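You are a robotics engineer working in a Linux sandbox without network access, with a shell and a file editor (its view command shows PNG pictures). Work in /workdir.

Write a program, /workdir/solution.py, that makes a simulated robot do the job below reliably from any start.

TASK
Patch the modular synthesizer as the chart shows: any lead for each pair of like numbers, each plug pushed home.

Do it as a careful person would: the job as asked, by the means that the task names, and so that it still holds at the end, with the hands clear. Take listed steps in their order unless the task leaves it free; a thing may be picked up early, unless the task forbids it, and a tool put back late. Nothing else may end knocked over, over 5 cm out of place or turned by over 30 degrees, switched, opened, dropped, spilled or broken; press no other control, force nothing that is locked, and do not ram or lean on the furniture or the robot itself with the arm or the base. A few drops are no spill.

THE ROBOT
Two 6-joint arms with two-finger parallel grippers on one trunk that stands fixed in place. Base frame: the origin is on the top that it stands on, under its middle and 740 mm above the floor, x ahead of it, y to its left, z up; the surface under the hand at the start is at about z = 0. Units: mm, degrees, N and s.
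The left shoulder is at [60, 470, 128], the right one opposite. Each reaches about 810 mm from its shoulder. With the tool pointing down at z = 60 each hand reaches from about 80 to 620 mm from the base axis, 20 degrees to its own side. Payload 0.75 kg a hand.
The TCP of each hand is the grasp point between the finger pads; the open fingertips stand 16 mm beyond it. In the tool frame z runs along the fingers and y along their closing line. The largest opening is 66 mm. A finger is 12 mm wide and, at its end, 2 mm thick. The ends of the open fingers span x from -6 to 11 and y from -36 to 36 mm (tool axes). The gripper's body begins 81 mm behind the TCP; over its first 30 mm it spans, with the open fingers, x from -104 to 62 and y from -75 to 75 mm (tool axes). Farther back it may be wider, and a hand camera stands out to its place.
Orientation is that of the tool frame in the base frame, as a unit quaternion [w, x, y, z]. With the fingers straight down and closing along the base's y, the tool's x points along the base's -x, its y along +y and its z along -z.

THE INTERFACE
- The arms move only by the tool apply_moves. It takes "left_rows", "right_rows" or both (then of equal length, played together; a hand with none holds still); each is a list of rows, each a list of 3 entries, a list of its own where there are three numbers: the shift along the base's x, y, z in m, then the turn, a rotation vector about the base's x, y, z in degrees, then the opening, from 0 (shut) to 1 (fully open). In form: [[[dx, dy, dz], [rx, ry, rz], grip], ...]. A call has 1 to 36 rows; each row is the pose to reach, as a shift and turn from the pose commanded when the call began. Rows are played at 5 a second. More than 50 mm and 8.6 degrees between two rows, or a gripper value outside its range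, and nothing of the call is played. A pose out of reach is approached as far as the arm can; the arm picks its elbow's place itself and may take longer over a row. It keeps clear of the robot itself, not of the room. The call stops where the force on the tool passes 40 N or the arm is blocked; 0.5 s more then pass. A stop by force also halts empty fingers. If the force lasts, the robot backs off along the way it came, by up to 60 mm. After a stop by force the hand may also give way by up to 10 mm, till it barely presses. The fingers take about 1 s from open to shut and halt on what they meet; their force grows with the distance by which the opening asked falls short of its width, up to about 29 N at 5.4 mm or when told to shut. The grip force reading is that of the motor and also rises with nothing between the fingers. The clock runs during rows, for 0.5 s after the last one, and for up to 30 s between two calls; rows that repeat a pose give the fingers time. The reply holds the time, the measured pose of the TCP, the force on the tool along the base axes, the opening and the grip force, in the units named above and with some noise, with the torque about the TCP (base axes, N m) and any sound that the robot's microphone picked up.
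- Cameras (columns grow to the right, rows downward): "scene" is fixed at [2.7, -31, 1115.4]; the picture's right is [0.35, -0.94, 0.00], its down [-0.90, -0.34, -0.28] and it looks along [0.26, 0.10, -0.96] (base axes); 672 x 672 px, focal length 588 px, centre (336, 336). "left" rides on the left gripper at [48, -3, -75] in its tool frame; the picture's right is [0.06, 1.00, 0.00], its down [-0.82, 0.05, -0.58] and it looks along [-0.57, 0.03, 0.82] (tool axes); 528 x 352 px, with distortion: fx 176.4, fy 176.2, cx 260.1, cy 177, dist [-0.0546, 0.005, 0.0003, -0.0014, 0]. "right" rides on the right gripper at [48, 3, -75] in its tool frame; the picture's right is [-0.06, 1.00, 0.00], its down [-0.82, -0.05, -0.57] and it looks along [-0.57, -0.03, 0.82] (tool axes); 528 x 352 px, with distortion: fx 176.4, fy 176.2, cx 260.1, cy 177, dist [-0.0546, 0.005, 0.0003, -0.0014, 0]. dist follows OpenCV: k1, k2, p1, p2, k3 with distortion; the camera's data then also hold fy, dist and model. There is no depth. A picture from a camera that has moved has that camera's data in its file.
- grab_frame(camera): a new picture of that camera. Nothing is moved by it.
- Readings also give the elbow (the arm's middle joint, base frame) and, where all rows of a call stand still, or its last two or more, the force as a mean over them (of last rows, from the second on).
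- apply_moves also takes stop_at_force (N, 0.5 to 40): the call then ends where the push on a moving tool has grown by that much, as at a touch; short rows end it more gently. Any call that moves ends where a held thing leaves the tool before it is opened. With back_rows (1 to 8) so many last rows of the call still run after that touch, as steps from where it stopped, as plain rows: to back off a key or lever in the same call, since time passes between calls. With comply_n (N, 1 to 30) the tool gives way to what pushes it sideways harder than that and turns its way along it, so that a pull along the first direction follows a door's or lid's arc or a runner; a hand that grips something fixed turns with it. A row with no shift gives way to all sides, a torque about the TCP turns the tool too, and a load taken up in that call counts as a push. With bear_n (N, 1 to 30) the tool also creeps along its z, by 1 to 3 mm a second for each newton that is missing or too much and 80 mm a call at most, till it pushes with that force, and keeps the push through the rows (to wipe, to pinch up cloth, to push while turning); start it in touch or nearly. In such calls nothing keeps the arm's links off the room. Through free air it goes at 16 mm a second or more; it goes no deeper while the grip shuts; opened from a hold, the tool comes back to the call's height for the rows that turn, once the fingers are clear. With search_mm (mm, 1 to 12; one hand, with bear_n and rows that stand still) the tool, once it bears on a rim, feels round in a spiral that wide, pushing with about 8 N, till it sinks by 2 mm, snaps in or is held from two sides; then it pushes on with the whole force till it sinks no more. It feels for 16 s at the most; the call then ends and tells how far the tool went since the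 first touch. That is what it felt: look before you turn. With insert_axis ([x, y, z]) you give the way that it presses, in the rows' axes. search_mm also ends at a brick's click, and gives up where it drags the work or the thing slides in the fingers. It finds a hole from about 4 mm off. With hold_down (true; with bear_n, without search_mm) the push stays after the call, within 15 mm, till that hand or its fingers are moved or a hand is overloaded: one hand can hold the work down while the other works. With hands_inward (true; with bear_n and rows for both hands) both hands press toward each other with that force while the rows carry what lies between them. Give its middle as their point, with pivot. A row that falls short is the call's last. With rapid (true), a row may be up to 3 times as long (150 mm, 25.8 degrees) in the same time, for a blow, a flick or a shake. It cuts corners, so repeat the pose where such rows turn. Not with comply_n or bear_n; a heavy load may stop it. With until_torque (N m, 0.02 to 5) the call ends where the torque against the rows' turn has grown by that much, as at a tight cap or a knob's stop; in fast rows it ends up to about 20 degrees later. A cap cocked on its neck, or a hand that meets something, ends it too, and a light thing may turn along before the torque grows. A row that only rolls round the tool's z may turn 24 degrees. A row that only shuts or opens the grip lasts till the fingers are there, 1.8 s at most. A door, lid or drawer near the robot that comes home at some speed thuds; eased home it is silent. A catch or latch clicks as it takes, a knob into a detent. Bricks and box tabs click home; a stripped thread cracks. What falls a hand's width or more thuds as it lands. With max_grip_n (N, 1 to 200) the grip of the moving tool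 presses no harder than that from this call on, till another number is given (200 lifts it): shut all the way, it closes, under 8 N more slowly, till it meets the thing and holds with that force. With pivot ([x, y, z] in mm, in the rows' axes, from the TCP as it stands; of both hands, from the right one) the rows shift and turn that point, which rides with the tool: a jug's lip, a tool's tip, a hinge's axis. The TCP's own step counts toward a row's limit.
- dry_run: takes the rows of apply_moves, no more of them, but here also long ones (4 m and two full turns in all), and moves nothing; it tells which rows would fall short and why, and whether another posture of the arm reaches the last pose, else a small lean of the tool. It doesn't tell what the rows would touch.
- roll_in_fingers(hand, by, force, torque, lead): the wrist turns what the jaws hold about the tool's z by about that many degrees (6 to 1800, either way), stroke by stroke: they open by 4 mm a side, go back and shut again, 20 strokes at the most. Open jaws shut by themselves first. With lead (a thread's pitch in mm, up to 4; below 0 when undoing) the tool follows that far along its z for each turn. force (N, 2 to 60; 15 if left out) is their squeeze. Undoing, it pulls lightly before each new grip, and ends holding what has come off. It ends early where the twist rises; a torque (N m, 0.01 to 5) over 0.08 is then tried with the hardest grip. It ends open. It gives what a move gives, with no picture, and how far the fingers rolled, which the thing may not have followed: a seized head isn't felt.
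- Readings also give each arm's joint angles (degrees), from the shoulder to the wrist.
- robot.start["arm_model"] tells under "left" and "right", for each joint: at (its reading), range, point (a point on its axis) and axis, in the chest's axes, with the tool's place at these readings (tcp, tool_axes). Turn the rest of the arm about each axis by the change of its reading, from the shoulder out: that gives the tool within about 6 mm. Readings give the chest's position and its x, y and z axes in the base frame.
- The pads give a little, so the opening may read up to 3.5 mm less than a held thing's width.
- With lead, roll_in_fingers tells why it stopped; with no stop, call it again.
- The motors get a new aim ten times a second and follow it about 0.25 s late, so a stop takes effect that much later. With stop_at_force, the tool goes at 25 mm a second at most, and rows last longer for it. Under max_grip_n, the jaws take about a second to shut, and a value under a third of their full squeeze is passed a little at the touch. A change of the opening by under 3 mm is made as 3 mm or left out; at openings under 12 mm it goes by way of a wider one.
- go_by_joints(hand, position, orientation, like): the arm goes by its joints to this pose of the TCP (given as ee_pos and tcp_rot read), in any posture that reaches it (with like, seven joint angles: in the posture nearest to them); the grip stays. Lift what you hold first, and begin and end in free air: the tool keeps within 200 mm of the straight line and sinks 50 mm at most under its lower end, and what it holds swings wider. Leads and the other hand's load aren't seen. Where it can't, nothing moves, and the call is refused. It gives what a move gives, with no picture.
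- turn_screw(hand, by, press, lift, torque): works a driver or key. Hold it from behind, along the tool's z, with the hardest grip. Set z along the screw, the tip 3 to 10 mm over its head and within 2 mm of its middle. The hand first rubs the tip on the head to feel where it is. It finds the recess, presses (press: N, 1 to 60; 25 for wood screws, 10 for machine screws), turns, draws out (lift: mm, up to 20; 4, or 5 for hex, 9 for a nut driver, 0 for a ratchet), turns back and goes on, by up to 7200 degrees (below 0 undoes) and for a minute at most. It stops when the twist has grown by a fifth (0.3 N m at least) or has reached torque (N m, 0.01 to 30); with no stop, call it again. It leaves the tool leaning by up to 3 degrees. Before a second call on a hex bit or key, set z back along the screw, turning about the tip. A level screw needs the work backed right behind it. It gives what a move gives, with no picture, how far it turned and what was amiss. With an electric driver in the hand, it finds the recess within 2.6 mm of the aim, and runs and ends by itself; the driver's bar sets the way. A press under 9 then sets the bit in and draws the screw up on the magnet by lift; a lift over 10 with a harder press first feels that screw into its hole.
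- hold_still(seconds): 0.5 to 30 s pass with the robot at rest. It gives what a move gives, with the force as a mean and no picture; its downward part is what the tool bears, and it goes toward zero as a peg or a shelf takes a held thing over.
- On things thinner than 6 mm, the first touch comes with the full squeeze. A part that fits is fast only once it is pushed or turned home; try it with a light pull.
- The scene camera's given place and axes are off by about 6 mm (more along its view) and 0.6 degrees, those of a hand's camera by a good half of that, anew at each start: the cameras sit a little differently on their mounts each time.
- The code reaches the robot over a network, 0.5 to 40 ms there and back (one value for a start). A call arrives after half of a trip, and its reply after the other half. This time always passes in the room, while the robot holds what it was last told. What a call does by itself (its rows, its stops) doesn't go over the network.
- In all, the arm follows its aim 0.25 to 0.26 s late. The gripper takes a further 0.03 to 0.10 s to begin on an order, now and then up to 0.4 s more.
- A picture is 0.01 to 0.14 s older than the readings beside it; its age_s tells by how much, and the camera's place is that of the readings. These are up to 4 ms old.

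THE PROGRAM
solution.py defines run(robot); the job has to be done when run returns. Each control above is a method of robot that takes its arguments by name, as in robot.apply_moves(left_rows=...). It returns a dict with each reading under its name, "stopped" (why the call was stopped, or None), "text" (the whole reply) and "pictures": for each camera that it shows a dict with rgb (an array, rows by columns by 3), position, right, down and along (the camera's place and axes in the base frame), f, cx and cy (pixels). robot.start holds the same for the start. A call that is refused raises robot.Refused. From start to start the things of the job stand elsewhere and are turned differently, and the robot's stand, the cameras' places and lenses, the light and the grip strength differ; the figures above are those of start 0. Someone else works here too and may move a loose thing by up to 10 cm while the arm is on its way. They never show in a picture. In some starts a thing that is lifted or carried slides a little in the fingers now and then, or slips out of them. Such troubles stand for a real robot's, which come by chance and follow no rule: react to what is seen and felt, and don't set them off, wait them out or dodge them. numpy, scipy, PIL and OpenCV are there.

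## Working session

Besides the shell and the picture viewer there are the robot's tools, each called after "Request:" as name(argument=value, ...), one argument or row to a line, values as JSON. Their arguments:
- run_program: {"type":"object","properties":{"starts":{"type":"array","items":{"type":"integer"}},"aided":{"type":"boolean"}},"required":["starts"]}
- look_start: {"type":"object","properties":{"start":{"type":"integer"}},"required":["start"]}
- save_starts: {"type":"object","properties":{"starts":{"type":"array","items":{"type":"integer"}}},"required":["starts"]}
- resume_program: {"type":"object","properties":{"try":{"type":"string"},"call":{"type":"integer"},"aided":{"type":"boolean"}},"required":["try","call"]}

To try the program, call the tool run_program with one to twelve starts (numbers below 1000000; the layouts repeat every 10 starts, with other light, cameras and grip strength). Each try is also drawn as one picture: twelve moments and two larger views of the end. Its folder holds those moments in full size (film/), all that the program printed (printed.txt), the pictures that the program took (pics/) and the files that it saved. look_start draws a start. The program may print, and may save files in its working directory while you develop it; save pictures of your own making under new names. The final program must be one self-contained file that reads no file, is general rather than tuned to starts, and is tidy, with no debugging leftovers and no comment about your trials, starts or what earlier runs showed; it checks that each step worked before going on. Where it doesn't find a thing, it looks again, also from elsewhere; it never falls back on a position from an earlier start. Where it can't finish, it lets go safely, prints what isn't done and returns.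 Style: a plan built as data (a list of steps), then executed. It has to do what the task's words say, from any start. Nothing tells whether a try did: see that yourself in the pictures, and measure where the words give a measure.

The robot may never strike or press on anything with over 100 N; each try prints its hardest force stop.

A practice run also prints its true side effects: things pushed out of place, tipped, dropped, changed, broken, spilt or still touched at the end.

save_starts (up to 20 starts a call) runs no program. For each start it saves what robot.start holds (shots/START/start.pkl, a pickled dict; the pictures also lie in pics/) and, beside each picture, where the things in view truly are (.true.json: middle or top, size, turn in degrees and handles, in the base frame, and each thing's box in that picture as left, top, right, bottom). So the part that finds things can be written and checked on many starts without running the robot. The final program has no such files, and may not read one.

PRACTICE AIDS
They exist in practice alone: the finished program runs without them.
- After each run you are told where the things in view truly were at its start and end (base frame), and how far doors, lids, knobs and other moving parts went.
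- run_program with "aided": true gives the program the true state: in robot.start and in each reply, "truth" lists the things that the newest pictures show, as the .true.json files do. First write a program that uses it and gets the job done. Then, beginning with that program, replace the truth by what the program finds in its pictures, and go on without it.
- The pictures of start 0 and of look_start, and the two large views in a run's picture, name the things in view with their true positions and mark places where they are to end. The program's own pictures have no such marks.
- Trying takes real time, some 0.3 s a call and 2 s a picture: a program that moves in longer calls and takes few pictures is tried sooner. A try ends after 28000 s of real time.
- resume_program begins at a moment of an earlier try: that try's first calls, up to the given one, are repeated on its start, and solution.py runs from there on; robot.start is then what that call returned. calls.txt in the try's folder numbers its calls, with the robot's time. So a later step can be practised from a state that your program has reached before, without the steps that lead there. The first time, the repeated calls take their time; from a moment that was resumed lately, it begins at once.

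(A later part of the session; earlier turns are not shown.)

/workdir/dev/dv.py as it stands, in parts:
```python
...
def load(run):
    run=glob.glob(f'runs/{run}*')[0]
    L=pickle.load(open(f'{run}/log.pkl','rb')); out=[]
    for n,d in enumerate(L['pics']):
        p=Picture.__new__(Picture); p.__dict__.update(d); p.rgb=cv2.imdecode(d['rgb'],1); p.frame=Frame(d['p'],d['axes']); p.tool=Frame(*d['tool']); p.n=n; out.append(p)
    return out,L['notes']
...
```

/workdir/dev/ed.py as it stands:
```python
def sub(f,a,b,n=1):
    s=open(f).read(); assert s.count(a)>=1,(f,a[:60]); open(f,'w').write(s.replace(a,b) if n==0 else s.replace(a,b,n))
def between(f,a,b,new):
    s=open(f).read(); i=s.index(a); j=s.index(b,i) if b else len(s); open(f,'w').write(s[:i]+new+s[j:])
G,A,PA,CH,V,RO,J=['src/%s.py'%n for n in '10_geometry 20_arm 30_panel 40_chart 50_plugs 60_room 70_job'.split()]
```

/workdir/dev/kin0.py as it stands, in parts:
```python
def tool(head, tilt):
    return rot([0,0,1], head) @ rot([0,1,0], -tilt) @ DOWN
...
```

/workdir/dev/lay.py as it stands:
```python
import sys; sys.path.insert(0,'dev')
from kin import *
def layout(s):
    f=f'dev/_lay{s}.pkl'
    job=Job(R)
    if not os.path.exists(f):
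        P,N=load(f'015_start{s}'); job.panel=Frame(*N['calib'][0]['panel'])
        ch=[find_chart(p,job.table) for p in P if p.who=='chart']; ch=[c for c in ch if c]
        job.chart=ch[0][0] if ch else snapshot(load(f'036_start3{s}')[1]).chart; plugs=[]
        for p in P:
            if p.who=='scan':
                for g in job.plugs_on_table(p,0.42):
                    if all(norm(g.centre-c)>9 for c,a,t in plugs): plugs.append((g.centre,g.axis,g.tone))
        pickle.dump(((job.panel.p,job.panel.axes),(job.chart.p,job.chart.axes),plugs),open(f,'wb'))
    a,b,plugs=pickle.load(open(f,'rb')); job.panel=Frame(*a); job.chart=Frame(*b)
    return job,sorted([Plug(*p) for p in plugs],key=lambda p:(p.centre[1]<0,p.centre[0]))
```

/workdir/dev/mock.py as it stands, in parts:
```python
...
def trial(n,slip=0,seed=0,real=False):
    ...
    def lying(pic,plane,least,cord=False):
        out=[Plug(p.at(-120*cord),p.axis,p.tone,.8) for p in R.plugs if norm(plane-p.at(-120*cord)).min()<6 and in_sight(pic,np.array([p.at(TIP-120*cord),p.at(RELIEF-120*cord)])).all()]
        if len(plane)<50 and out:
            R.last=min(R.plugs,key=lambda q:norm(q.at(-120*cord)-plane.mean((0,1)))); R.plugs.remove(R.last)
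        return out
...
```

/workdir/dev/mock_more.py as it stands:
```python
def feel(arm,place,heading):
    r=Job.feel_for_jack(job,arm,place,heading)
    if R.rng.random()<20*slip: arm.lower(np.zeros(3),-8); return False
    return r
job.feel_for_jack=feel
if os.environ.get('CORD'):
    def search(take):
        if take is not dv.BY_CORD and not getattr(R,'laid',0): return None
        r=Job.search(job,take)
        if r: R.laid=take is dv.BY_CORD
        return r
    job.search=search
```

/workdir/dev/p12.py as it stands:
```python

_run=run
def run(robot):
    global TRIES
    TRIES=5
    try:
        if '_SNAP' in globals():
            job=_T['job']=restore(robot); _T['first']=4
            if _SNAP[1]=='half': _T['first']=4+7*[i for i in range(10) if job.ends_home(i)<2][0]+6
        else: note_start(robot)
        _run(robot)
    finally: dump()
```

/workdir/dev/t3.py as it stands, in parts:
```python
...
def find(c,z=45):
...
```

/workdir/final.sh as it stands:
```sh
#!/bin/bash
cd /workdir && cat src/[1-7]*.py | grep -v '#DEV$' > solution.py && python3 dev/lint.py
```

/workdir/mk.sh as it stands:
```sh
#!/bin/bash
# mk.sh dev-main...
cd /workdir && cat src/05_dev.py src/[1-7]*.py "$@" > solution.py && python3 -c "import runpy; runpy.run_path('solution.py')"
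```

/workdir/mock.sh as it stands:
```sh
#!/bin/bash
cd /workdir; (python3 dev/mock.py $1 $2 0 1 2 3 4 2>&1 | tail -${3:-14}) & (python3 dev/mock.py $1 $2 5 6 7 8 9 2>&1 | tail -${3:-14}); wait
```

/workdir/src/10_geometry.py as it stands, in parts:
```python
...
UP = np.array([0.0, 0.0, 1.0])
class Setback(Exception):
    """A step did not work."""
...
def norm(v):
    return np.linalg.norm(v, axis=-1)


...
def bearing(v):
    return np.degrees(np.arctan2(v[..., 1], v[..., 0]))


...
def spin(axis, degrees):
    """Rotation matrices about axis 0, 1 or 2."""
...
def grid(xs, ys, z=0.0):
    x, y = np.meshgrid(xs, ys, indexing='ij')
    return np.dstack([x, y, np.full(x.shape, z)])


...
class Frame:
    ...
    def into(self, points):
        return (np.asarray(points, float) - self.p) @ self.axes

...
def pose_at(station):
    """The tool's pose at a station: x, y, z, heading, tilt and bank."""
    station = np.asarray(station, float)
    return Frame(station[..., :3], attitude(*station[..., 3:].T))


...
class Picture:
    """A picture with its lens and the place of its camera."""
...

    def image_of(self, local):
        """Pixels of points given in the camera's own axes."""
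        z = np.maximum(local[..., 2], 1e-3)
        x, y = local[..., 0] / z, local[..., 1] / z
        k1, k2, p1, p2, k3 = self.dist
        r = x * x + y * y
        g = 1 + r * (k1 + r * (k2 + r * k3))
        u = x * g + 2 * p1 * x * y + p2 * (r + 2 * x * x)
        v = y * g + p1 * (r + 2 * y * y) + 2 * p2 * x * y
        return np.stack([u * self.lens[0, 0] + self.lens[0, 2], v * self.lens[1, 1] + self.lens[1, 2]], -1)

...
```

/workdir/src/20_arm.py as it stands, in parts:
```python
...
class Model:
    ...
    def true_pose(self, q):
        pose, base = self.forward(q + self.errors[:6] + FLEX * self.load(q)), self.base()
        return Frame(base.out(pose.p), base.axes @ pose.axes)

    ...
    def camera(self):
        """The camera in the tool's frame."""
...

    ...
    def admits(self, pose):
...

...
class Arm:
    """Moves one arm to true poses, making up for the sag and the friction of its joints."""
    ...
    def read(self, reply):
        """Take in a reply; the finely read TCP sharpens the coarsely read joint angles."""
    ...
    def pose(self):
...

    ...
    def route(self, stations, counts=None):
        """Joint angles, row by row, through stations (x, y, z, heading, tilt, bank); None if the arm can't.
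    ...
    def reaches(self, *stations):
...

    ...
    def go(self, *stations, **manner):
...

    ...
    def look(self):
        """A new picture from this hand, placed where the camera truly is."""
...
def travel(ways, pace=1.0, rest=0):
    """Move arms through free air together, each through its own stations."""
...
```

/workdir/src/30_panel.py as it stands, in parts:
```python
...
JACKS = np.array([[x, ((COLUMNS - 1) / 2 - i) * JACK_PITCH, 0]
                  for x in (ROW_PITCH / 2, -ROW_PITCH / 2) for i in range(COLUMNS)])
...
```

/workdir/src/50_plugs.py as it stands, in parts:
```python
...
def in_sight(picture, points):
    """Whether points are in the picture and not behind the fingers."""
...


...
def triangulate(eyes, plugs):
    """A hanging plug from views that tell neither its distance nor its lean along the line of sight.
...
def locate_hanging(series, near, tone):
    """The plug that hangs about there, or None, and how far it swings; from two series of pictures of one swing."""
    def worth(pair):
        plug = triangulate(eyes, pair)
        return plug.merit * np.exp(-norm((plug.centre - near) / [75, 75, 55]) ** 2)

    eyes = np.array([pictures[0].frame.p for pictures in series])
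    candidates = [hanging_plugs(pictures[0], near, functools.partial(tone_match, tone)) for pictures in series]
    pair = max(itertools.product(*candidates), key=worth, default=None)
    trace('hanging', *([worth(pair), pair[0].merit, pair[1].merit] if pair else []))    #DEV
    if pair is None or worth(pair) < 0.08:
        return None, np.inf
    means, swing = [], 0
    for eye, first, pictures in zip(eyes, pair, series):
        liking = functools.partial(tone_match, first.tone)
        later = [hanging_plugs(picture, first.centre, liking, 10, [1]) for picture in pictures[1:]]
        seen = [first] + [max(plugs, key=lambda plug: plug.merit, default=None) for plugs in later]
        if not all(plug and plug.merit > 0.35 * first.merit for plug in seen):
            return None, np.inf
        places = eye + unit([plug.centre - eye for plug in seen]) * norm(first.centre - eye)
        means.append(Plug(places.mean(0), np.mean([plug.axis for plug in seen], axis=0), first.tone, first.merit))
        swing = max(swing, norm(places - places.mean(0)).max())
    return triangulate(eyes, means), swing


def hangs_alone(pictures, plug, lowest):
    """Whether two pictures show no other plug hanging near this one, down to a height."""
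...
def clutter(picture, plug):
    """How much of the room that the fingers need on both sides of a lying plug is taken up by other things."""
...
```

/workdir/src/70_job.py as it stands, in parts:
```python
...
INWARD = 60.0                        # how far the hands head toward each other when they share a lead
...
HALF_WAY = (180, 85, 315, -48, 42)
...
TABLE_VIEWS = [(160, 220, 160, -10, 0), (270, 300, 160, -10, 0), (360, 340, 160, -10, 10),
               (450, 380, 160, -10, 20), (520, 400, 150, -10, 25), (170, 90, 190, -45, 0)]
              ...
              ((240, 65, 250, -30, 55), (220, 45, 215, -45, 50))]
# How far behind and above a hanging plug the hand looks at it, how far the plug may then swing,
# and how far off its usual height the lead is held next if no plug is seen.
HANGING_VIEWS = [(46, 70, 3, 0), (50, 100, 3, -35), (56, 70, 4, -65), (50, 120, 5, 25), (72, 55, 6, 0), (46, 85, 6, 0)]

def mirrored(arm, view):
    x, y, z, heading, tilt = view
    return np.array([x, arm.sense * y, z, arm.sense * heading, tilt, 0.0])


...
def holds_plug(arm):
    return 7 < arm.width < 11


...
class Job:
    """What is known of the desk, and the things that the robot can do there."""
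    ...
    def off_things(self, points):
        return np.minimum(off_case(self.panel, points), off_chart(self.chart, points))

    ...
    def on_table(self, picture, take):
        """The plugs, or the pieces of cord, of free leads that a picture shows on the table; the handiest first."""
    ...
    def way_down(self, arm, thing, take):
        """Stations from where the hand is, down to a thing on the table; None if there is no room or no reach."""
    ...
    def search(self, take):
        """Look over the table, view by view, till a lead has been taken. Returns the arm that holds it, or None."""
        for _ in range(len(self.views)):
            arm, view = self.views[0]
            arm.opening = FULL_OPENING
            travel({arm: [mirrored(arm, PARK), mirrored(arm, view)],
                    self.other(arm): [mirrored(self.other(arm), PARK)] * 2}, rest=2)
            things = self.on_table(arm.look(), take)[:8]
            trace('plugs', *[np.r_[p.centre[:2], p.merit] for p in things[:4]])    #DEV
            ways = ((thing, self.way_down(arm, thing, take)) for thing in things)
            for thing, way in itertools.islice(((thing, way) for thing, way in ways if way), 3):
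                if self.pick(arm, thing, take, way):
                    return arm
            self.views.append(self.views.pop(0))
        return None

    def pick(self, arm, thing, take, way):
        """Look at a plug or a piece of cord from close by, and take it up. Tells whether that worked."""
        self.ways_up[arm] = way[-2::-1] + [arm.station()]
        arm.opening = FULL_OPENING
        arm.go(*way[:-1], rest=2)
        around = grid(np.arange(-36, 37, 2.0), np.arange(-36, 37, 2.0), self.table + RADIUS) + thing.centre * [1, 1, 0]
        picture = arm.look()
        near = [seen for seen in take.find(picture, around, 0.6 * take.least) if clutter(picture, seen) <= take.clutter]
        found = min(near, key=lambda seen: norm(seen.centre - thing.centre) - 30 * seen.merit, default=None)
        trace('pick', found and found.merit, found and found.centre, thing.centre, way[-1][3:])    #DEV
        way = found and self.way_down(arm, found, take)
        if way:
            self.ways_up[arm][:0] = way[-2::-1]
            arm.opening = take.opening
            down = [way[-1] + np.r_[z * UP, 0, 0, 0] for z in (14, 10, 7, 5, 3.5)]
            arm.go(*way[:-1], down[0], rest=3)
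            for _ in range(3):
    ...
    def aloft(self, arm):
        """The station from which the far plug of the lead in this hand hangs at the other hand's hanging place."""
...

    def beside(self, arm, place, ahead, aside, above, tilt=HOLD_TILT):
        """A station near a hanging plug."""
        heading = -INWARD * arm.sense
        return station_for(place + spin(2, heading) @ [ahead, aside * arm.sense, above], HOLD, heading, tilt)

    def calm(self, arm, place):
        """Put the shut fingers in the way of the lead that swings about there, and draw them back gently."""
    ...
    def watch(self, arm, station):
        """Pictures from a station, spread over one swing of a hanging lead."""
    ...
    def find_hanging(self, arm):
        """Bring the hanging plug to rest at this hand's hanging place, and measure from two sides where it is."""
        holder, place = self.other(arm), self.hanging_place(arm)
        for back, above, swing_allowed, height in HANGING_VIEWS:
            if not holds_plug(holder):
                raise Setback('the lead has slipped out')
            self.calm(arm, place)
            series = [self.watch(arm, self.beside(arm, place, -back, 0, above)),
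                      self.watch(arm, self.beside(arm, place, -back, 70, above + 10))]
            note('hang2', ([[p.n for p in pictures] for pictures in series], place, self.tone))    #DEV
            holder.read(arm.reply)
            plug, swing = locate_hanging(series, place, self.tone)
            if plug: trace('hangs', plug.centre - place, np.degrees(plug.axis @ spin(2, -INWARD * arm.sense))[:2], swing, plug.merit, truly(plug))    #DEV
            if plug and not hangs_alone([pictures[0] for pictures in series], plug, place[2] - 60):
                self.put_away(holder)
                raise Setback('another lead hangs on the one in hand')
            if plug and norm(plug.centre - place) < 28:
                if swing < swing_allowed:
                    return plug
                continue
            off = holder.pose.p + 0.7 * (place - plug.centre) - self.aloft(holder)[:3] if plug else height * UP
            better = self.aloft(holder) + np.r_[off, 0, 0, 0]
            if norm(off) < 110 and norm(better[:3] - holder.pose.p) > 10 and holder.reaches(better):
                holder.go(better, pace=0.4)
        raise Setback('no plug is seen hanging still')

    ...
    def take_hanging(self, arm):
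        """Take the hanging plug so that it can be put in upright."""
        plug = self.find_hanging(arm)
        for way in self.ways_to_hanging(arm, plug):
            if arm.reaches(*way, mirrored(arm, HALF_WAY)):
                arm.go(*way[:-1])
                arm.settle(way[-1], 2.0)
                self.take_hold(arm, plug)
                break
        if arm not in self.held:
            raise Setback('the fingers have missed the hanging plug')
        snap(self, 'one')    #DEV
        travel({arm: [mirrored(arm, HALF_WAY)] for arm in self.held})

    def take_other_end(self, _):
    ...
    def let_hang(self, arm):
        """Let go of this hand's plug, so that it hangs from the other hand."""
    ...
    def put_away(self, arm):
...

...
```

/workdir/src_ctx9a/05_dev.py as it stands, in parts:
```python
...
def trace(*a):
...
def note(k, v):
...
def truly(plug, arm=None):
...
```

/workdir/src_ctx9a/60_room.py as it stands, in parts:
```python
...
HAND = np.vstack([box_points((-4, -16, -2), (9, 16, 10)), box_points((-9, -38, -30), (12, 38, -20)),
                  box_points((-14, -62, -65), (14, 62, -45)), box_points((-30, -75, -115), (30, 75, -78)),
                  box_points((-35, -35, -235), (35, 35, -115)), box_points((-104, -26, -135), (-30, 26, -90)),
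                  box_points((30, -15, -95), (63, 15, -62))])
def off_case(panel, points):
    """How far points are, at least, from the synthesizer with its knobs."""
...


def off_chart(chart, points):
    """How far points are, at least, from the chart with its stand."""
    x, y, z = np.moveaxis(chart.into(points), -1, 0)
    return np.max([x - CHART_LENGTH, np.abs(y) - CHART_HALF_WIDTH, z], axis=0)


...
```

View /workdir/v/m.png

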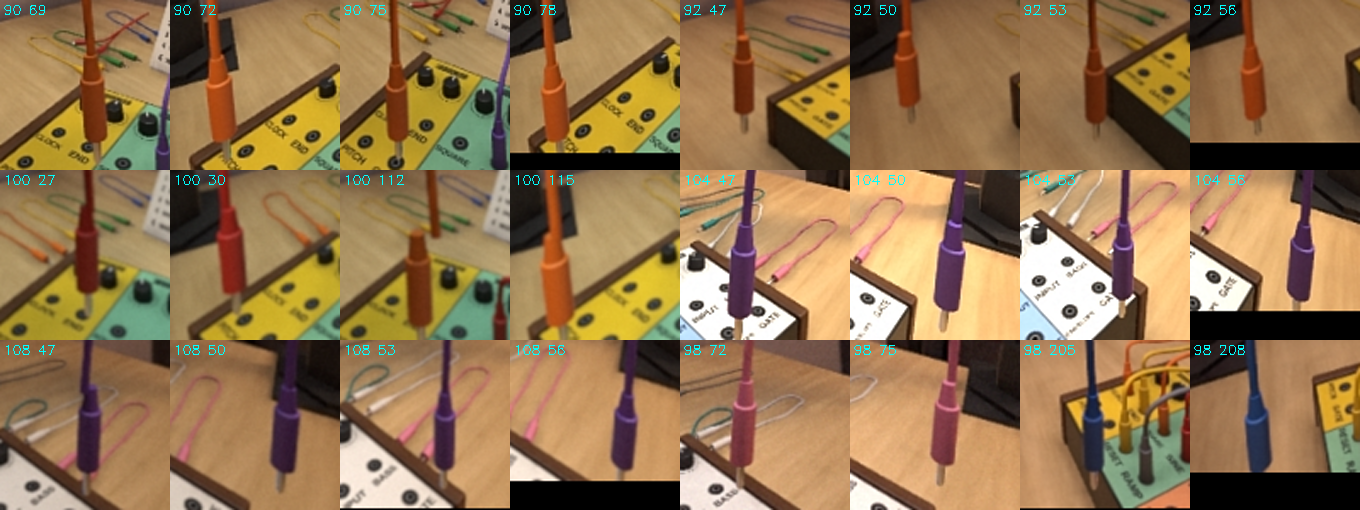

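```bash
cd /workdir && cat > /tmp/e6.py <<'E'
exec(open('dev/ed.py').read())
sub(G,"    def image_of(self, local):",'''    def matt(self):
        """The picture without narrow glints."""
        other = copy.copy(self)
        other.rgb = cv2.morphologyEx(self.rgb, cv2.MORPH_OPEN, cv2.getStructuringElement(cv2.MORPH_ELLIPSE, (7, 7)))
        vars(other).pop('tones', None)
        return other

    def image_of(self, local):''')
sub(J,'''        near = [seen for seen in take.find(picture, around, 0.6 * take.least) if clutter(picture, seen) <= take.clutter]
''','''        near = [seen for shown in (picture, picture.matt()) for seen in take.find(shown, around, 0.6 * take.least)
                if clutter(picture, seen) <= take.clutter]
''')
sub(RO,"def off_chart(",'''def off_plug(panel, jack, points):
    """How far points are, at least, from a plug in that jack with the first bend of its cord."""
    off = panel.into(points) - JACKS[jack]
    return np.maximum(norm(off[..., :2]) - 25, off[..., 2] - 75)


def off_chart(''')
sub(J,'''        return np.minimum(off_case(self.panel, points), off_chart(self.chart, points))''',
'''        plugs = [off_plug(self.panel, jack, points) for jack in self.plugged]
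        return np.min([off_case(self.panel, points), off_chart(self.chart, points), *plugs], axis=0)''')
sub(J,'''            arm, view = self.views[0]
''','''            arm, view = self.views.pop(0)
            self.views.append((arm, view))
''')
sub(J,'''                    return arm
            self.views.append(self.views.pop(0))
''','''                    self.views.insert(0, self.views.pop())
                    return arm
''')
between(J,"# How far behind and above a hanging","\n\ndef mirrored",'''# How far behind and above a hanging plug the hand looks at it, how far the plug may then swing and be off its place,
# and how far off its usual height the lead is held next if no plug is seen.
Look = collections.namedtuple('Look', 'back above swing off height')
HANGING_LOOKS = [Look(46, 70, 3, 28, 0), Look(56, 70, 3, 40, -35), Look(50, 75, 4, 55, -65),
                 Look(56, 60, 5, 55, 25), Look(72, 55, 6, 60, 0), Look(46, 80, 6, 60, 0)]
''')
between(J,"        for back, above, swing_allowed, height in HANGING_VIEWS:","        raise Setback('no plug is seen hanging still')",'''        for look in HANGING_LOOKS:
            if not holds_plug(holder):
                raise Setback('the lead has slipped out')
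            self.calm(arm, place)
            series = [self.watch(arm, self.beside(arm, place, -look.back, 0, look.above)),
                      self.watch(arm, self.beside(arm, place, -look.back, 70, look.above + 10))]
            note('hang2', ([[p.n for p in pictures] for pictures in series], place, self.tone))    #DEV
            holder.read(arm.reply)
            plug, swing = locate_hanging(series, place, self.tone)
            if plug is None:
                self.shift_aloft(holder, look.height * UP)
                continue
            trace('hangs', plug.centre - place, np.degrees(plug.axis @ spin(2, -INWARD * arm.sense))[:2], swing, plug.merit, truly(plug))    #DEV
            if not hangs_alone([pictures[0] for pictures in series], plug, place[2] - 60):
                self.put_away(holder)
                raise Setback('another lead hangs on the one in hand')
            off = plug.centre - place
            if norm(off) > look.off or off[2] < -28:
                self.shift_aloft(holder, holder.pose.p - self.aloft(holder)[:3] - 0.7 * off)
            elif swing < look.swing:
                return plug
''')
sub(J,"    def beside(self, arm,",'''    def shift_aloft(self, arm, shift):
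        """Hold the hanging lead that far off the usual station, if the arm can."""
        station = self.aloft(arm) + np.r_[shift, 0, 0, 0]
        if norm(shift) < 110 and norm(station[:3] - arm.pose.p) > 10 and arm.reaches(station):
            arm.go(station, pace=0.4)

    def beside(self, arm,''')
sub(V,'''for plug in seen):
            return None, np.inf''','''for plug in seen):
            return triangulate(eyes, pair), np.inf''')
sub(J,'''        travel({arm: [mirrored(arm, HALF_WAY)] for arm in self.held})
''','''        travel({hand: [mirrored(hand, HALF_WAY)] for hand in self.held})
        if -sum(hand.sense * hand.force[1] for hand in self.held) > 13:
            self.let_hang(arm)
            raise Setback('the cord has caught on a hand')
''')
E
python3 /tmp/e6.py && ./final.sh | grep -v 'undefined top'; ./mock.sh 0.0 0 | cut -c1-130
```

```text
unused globals ['run']
unused methods []
unused attrs set()
1734 lines; long: []
0 0 seated 20 t 957 slips 0 laid 0 room -1.0 plug_first/come_over/travel gap 41.0 check_panel/travel
1 1 seated 20 t 951 slips 0 laid 0 room -0.0 plug_first/come_over/travel gap 39.0 check_panel/travel
2 2 seated 20 t 989 slips 0 laid 0 room -1.0 plug_first/come_over/travel gap 41.0 check_panel/travel
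3 3 seated 20 t 940 slips 0 laid 0 room -1.0 plug_first/come_over/travel gap 40.0 check_panel/travel
4 4 seated 20 t 948 slips 0 laid 0 room -0.0 plug_first/come_over/travel gap 39.0 check_panel/travel
    SETBACKtake_lead7nofreeleadistobehad
    SETBACKtake_lead7nofreeleadistobehad
Giving up: no free lead is to be had.
Not done: the lead between jack 2 of row 2 and jack 10 of row 2.
6 6 seated 18 t 1797 slips 0 laid 0 room -1.0 plug_first/come_over/travel gap 42.0 check_panel/travel
    SETBACKtake_lead9nofreeleadistobehad
    SETBACKtake_lead9nofreeleadistobehad
7 7 seated 20 t 938 slips 0 laid 0 room -2.0 plug_first/come_over/travel gap 39.0 check_panel/travel
8 8 seated 20 t 945 slips 0 laid 0 room -3.0 plug_first/come_over/travel gap 39.0 check_panel/travel
Giving up: no free lead is to be had.
Not done: the lead between jack 2 of row 2 and jack 10 of row 2.
9 9 seated 18 t 1805 slips 0 laid 0 room -1.0 plug_first/come_over/travel gap 39.0 check_panel/travel
    SETBACKtake_lead9nofreeleadistobehad
    SETBACKtake_lead9nofreeleadistobehad
```

```bash
cd /workdir && CORD=1 ./mock.sh 0.0 0 30| grep -v 'Not done'| cut -c1-130; ./mock.sh 0.012 7 30 | grep -vE 'Not done'| cut -c1-130
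```

```text
0 0 seated 14 t 1243 slips 0 laid 7 room -1.0 plug_first/come_over/travel gap 41.0 check_panel/travel
    SETBACKtake_lead7nofreeleadistobehad
    SETBACKtake_lead7nofreeleadistobehad
Giving up: no free lead is to be had.
1 1 seated 16 t 1386 slips 0 laid 8 room -1.0 plug_first/come_over/travel gap 39.0 check_panel/travel
    SETBACKtake_lead8nofreeleadistobehad
    SETBACKtake_lead8nofreeleadistobehad
Giving up: no free lead is to be had.
2 2 seated 16 t 1375 slips 0 laid 8 room -1.0 plug_first/come_over/travel gap 41.0 check_panel/travel
    SETBACKtake_lead8nofreeleadistobehad
    SETBACKtake_lead8nofreeleadistobehad
Giving up: no free lead is to be had.
3 3 seated 16 t 1390 slips 0 laid 8 room -1.0 plug_first/come_over/travel gap 40.0 check_panel/travel
    SETBACKtake_lead8nofreeleadistobehad
    SETBACKtake_lead8nofreeleadistobehad
Giving up: no free lead is to be had.
4 4 seated 16 t 1390 slips 0 laid 8 room -1.0 plug_first/come_over/travel gap 39.0 check_panel/travel
    SETBACKtake_lead8nofreeleadistobehad
    SETBACKtake_lead8nofreeleadistobehad
5 5 seated 12 t 1130 slips 0 laid 6 room -1.0 plug_first/come_over/travel gap 39.0 check_panel/travel
    SETBACKtake_lead6nofreeleadistobehad
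    SETBACKtake_lead6nofreeleadistobehad
Giving up: no free lead is to be had.
6 6 seated 12 t 1108 slips 0 laid 6 room -1.0 plug_first/come_over/travel gap 42.0 check_panel/travel
    SETBACKtake_lead6nofreeleadistobehad
    SETBACKtake_lead6nofreeleadistobehad
Giving up: no free lead is to be had.
7 7 seated 16 t 1379 slips 0 laid 8 room -1.0 plug_first/come_over/travel gap 39.0 check_panel/travel
    SETBACKtake_lead8nofreeleadistobehad
    SETBACKtake_lead8nofreeleadistobehad
Giving up: no free lead is to be had.
8 8 seated 16 t 1398 slips 0 laid 8 room -1.0 plug_first/come_over/travel gap 39.0 check_panel/travel
    SETBACKtake_lead8nofreeleadistobehad
    SETBACKtake_lead8nofreeleadistobehad
Giving up: no free lead is to be had.
9 9 seated 14 t 1242 slips 0 laid 7 room -1.0 plug_first/come_over/travel gap 39.0 check_panel/travel
    SETBACKtake_lead7nofreeleadistobehad
    SETBACKtake_lead7nofreeleadistobehad
0 7 seated 20 t 1544 slips 6 laid 0 room -12.0 recover/grip/play gap 41.0 check_panel/travel
1 8 seated 20 t 1484 slips 6 laid 1 room -13.0 recover/grip/play gap 39.0 check_panel/travel
Giving up: no free lead is to be had.
2 9 seated 18 t 2243 slips 4 laid 3 room -10.0 recover/grip/play gap 41.0 check_panel/travel
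3 10 seated 20 t 1460 slips 7 laid 0 room -48.0 recover/rise/go/travel gap 38.0 plug_first/plug_in/go/travel
Giving up: a plug does not find its jack.
4 11 seated 9 t 887 slips 6 laid 0 room -12.0 recover/grip/play gap 39.0 check_panel/travel
Giving up: no free lead is to be had.
5 12 seated 14 t 2282 slips 10 laid 1 room -10.0 recover/grip/play gap 39.0 check_panel/travel
Giving up: no free lead is to be had.
6 13 seated 16 t 2238 slips 10 laid 2 room -12.0 recover/grip/play gap 42.0 check_panel/travel
Giving up: a plug does not find its jack.
7 14 seated 13 t 1321 slips 8 laid 1 room -15.0 give_up/go/travel gap 35.0 recover/rise/go/travel
8 15 seated 20 t 1444 slips 5 laid 0 room -14.0 recover/grip/play gap 39.0 check_panel/travel
Giving up: no free lead is to be had.
9 16 seated 16 t 2237 slips 8 laid 1 room -12.0 recover/grip/play gap 39.0 check_panel/travel
```

```bash
cd /workdir && cat >> dev/mock_more.py <<'E'
if os.environ.get('WHY'):
    def wd(arm,thing,take):
        r=Job.way_down(job,arm,thing,take)
        if r is None:
            pl=job.plugged; job.plugged={}; r0=Job.way_down(job,arm,thing,take); job.plugged=pl
            if r0:
                q=arm.route([arm.station(),*r0]); P=arm.model.true_pose(q); pts=P.p[:,None]+HAND@np.swapaxes(P.axes,1,2); o=job.off_things(pts); i,k=np.unravel_index(o.argmin(),o.shape)
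                print('why',take is dv.BY_CORD,job.panel.into(thing.centre).round(),r0[-1][3:].round(),i,len(q),HAND[k].round(),job.panel.into(pts[i,k]).round(),o.min().round())
            else: print('why none',job.panel.into(thing.centre).round())
        return r
    job.way_down=wd
E
(WHY=1 python3 dev/mock.py 0.0 0 9 | sort | uniq -c | cut -c1-170 | head) & (CORD=1 WHY=1 python3 dev/mock.py 0.0 0 1 | sort | uniq -c | cut -c1-170| head); wait
```

```text
      2     SETBACKtake_lead8nofreeleadistobehad
      1 1 1 seated 16 t 1386 slips 0 laid 8 room -1.0 plug_first/come_over/travel gap 39.0 check_panel/travel
      1 Giving up: no free lead is to be had.
      1 Not done: the lead between jack 1 of row 2 and jack 5 of row 2.
      1 Not done: the lead between jack 2 of row 2 and jack 10 of row 2.
      2     SETBACKtake_lead9nofreeleadistobehad
      1 9 9 seated 18 t 1805 slips 0 laid 0 room -1.0 plug_first/come_over/travel gap 39.0 check_panel/travel
      1 Giving up: no free lead is to be had.
      1 Not done: the lead between jack 2 of row 2 and jack 10 of row 2.
```

```bash
cd /workdir && cat > dev/t82.py <<'E'
import sys,os,re; sys.path.insert(0,'dev')
from dv import *
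class R: start=pickle.load(open('shots/0/start.pkl','rb'))
arm=Arm(R,'left')
def cover(views):
    G=grid(np.arange(70,650,20.),np.arange(100,441,10.),0); n=np.zeros(G.shape[:2],int)
    for v in views:
        p=Picture(R.start['pictures']['left']); p.tool=pose_at(mirrored(arm,v)); p.frame=p.tool@arm.model.camera(); p.width=66
        d=G-p.frame.p; ok=(d[...,0]>-60)&(d[...,0]<200)&(abs(d[...,1])<200)
        for o in (-27,0,23): ok&=in_sight(p,G+[0,o,0])
        n+=ok
        if not arm.model.admits(p.tool): print('no reach',v)
    return [f'{int(g[0,0]):4d} '+''.join('.123456789'[k] for k in r) for g,r in zip(G,n)]
A=cover(TABLE_VIEWS); B=cover(TABLE_VIEWS+eval(sys.argv[1]))
print('     '+'100       200       300       400')
for a,b in zip(A,B): print(a,b)
E
python3 dev/t82.py "[(215,330,160,-10,0)]"
```

```text
no reach (215, 330, 160, -10, 0)
     100       200       300       400
  70 111111111111111....................   70 111111111111111....................
  90 222111111111111111111111111111111..   90 222111111111111111111111111111111..
 110 222222111111111111111111111111111..  110 222233222222221111111111111111111..
 130 222222221111111111111111111111111..  130 222233332222222222222222222222221..
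 150 222222222211111111111111111111111..  150 22223333332222222222222222222222211
 170 233333333333321111111111111111111..  170 23334444444443222222222222222222211
 190 12333333333333322222222222222222211  190 12334444444444433333333333333333322
 210 12222233333333333322222222222222211  210 12223344444444444433333333333333322
 230 12223333333333333222111112222222211  230 12223444444444444333222223333333322
 250 12333333333333333332222111111111111  250 12333333333333334443333222222222222
 270 23333433333333333333222111111111111  270 23333433333333334444333222222222222
 290 21221444444444444433322111111111111  290 21221444444444555544433222222111111
 310 11111223333333344444443222222222222  310 11111223333344455555554333333322222
 330 .....111122223333333333222222222222  330 .....111123334444444444333333332222
 350 .....111111222222222222222111111111  350 .....111222333333333333333222222111
 370 .....111122222222222222222211111111  370 .....111122222222222222222211111111
 390 .....112223222222222222222221111111  390 .....112223222222222222222221111111
 410 .....122223333333333333322222111111  410 .....122223333333333333322222111111
 430 ..........1111111222222222222222222  430 ..........1111111222222222222222222
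 450 ..........1111112222222222222222222  450 ..........1111112222222222222222222
 470 ..........1121222222222222222211111  470 ..........1121222222222222222211111
 490 ..........1133333333333333222221111  490 ..........1133333333333333222221111
 510 ..........1122222222222222222222222  510 ..........1122222222222222222222222
 530 ..........1122222222222222222222222  530 ..........1122222222222222222222222
 550 ............12222222222222222222222  550 ............12222222222222222222222
 570 ............11111111222222222222222  570 ............11111111222222222222222
 590 ............11111111111111111111111  590 ............11111111111111111111111
 610 ............11111111111111111111111  610 ............11111111111111111111111
 630 ............11111111111111111111111  630 ............11111111111111111111111
```

```bash
cd /workdir && cat >> dev/mock_more.py <<'E'
if os.environ.get('WHY'):
    def ot(picture,take):
        r=Job.on_table(job,picture,take); pl=job.plugged; job.plugged={}; r0=Job.on_table(job,picture,take); job.plugged=pl
        if len(r0)>len(r): print('hidden',take is dv.BY_CORD,[t.centre.round().tolist() for t in r0 if all(norm(t.centre-u.centre)>1 for u in r)],picture.tool.p.round(-1))
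        if not r and len(R.plugs)<3: print('left',[(p.centre.round().tolist(),int(bearing(p.axis))) for p in R.plugs])
        return r
    job.on_table=ot
E
(WHY=1 python3 dev/mock.py 0.0 0 9 6| sort | uniq -c | cut -c1-170 | grep -E 'hidden|left|why') & (CORD=1 WHY=1 python3 dev/mock.py 0.0 0 1 | sort | uniq -c | cut -c1-170| grep -E 'hidden|left|why'); wait
```

```text
      1 left [([252.0, -249.0, -1.0], 106), ([462.0, -290.0, -1.0], 102)]
      2 left [([462.0, -290.0, -1.0], 102)]
     96 left []
      3 left [([255.0, 227.0, 2.0], 176), ([437.0, -236.0, 2.0], 85)]
    256 left [([255.0, 227.0, 2.0], 176)]
      3 left [([436.0, 238.0, 1.0], -95), ([518.0, 280.0, 1.0], -93)]
    288 left []
     36 why none [-33. 178. -47.]
```

```bash
cd /workdir && sed -i "s/        if len(plane)<50 and out:/        if len(plane)<50 and getattr(R,'picn',0)==pic.n: return []\n        if len(plane)<50 and out:\n            R.picn=pic.n/" dev/mock.py && ./mock.sh 0.0 0 | cut -c1-60 | grep seated;  CORD=1 ./mock.sh 0.0 0 30| grep seated | cut -c1-60; ./mk.sh dev/p12.py
```

```text
0 0 seated 20 t 957 slips 0 laid 0 room -1.0 plug_first/come
1 1 seated 20 t 951 slips 0 laid 0 room -0.0 plug_first/come
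2 2 seated 20 t 989 slips 0 laid 0 room -1.0 plug_first/come
3 3 seated 20 t 940 slips 0 laid 0 room -1.0 plug_first/come
4 4 seated 20 t 948 slips 0 laid 0 room -0.0 plug_first/come
5 5 seated 20 t 955 slips 0 laid 0 room -1.0 plug_first/come
6 6 seated 18 t 1797 slips 0 laid 0 room -1.0 plug_first/com
7 7 seated 20 t 938 slips 0 laid 0 room -2.0 plug_first/come
8 8 seated 20 t 945 slips 0 laid 0 room -3.0 plug_first/come
9 9 seated 20 t 956 slips 0 laid 0 room -1.0 plug_first/come
5 5 seated 20 t 1309 slips 0 laid 10 room -1.0 plug_first/co
6 6 seated 16 t 1359 slips 0 laid 8 room -1.0 plug_first/com
7 7 seated 20 t 1300 slips 0 laid 10 room -1.0 plug_first/co
8 8 seated 20 t 1321 slips 0 laid 10 room -1.0 plug_first/co
9 9 seated 18 t 1499 slips 0 laid 9 room -1.0 plug_first/com
0 0 seated 18 t 1500 slips 0 laid 9 room -1.0 plug_first/com
1 1 seated 20 t 1306 slips 0 laid 10 room -1.0 plug_first/co
2 2 seated 18 t 1499 slips 0 laid 9 room -1.0 plug_first/com
3 3 seated 20 t 1312 slips 0 laid 10 room -1.0 plug_first/co
4 4 seated 20 t 1313 slips 0 laid 10 room -1.0 plug_first/co
```

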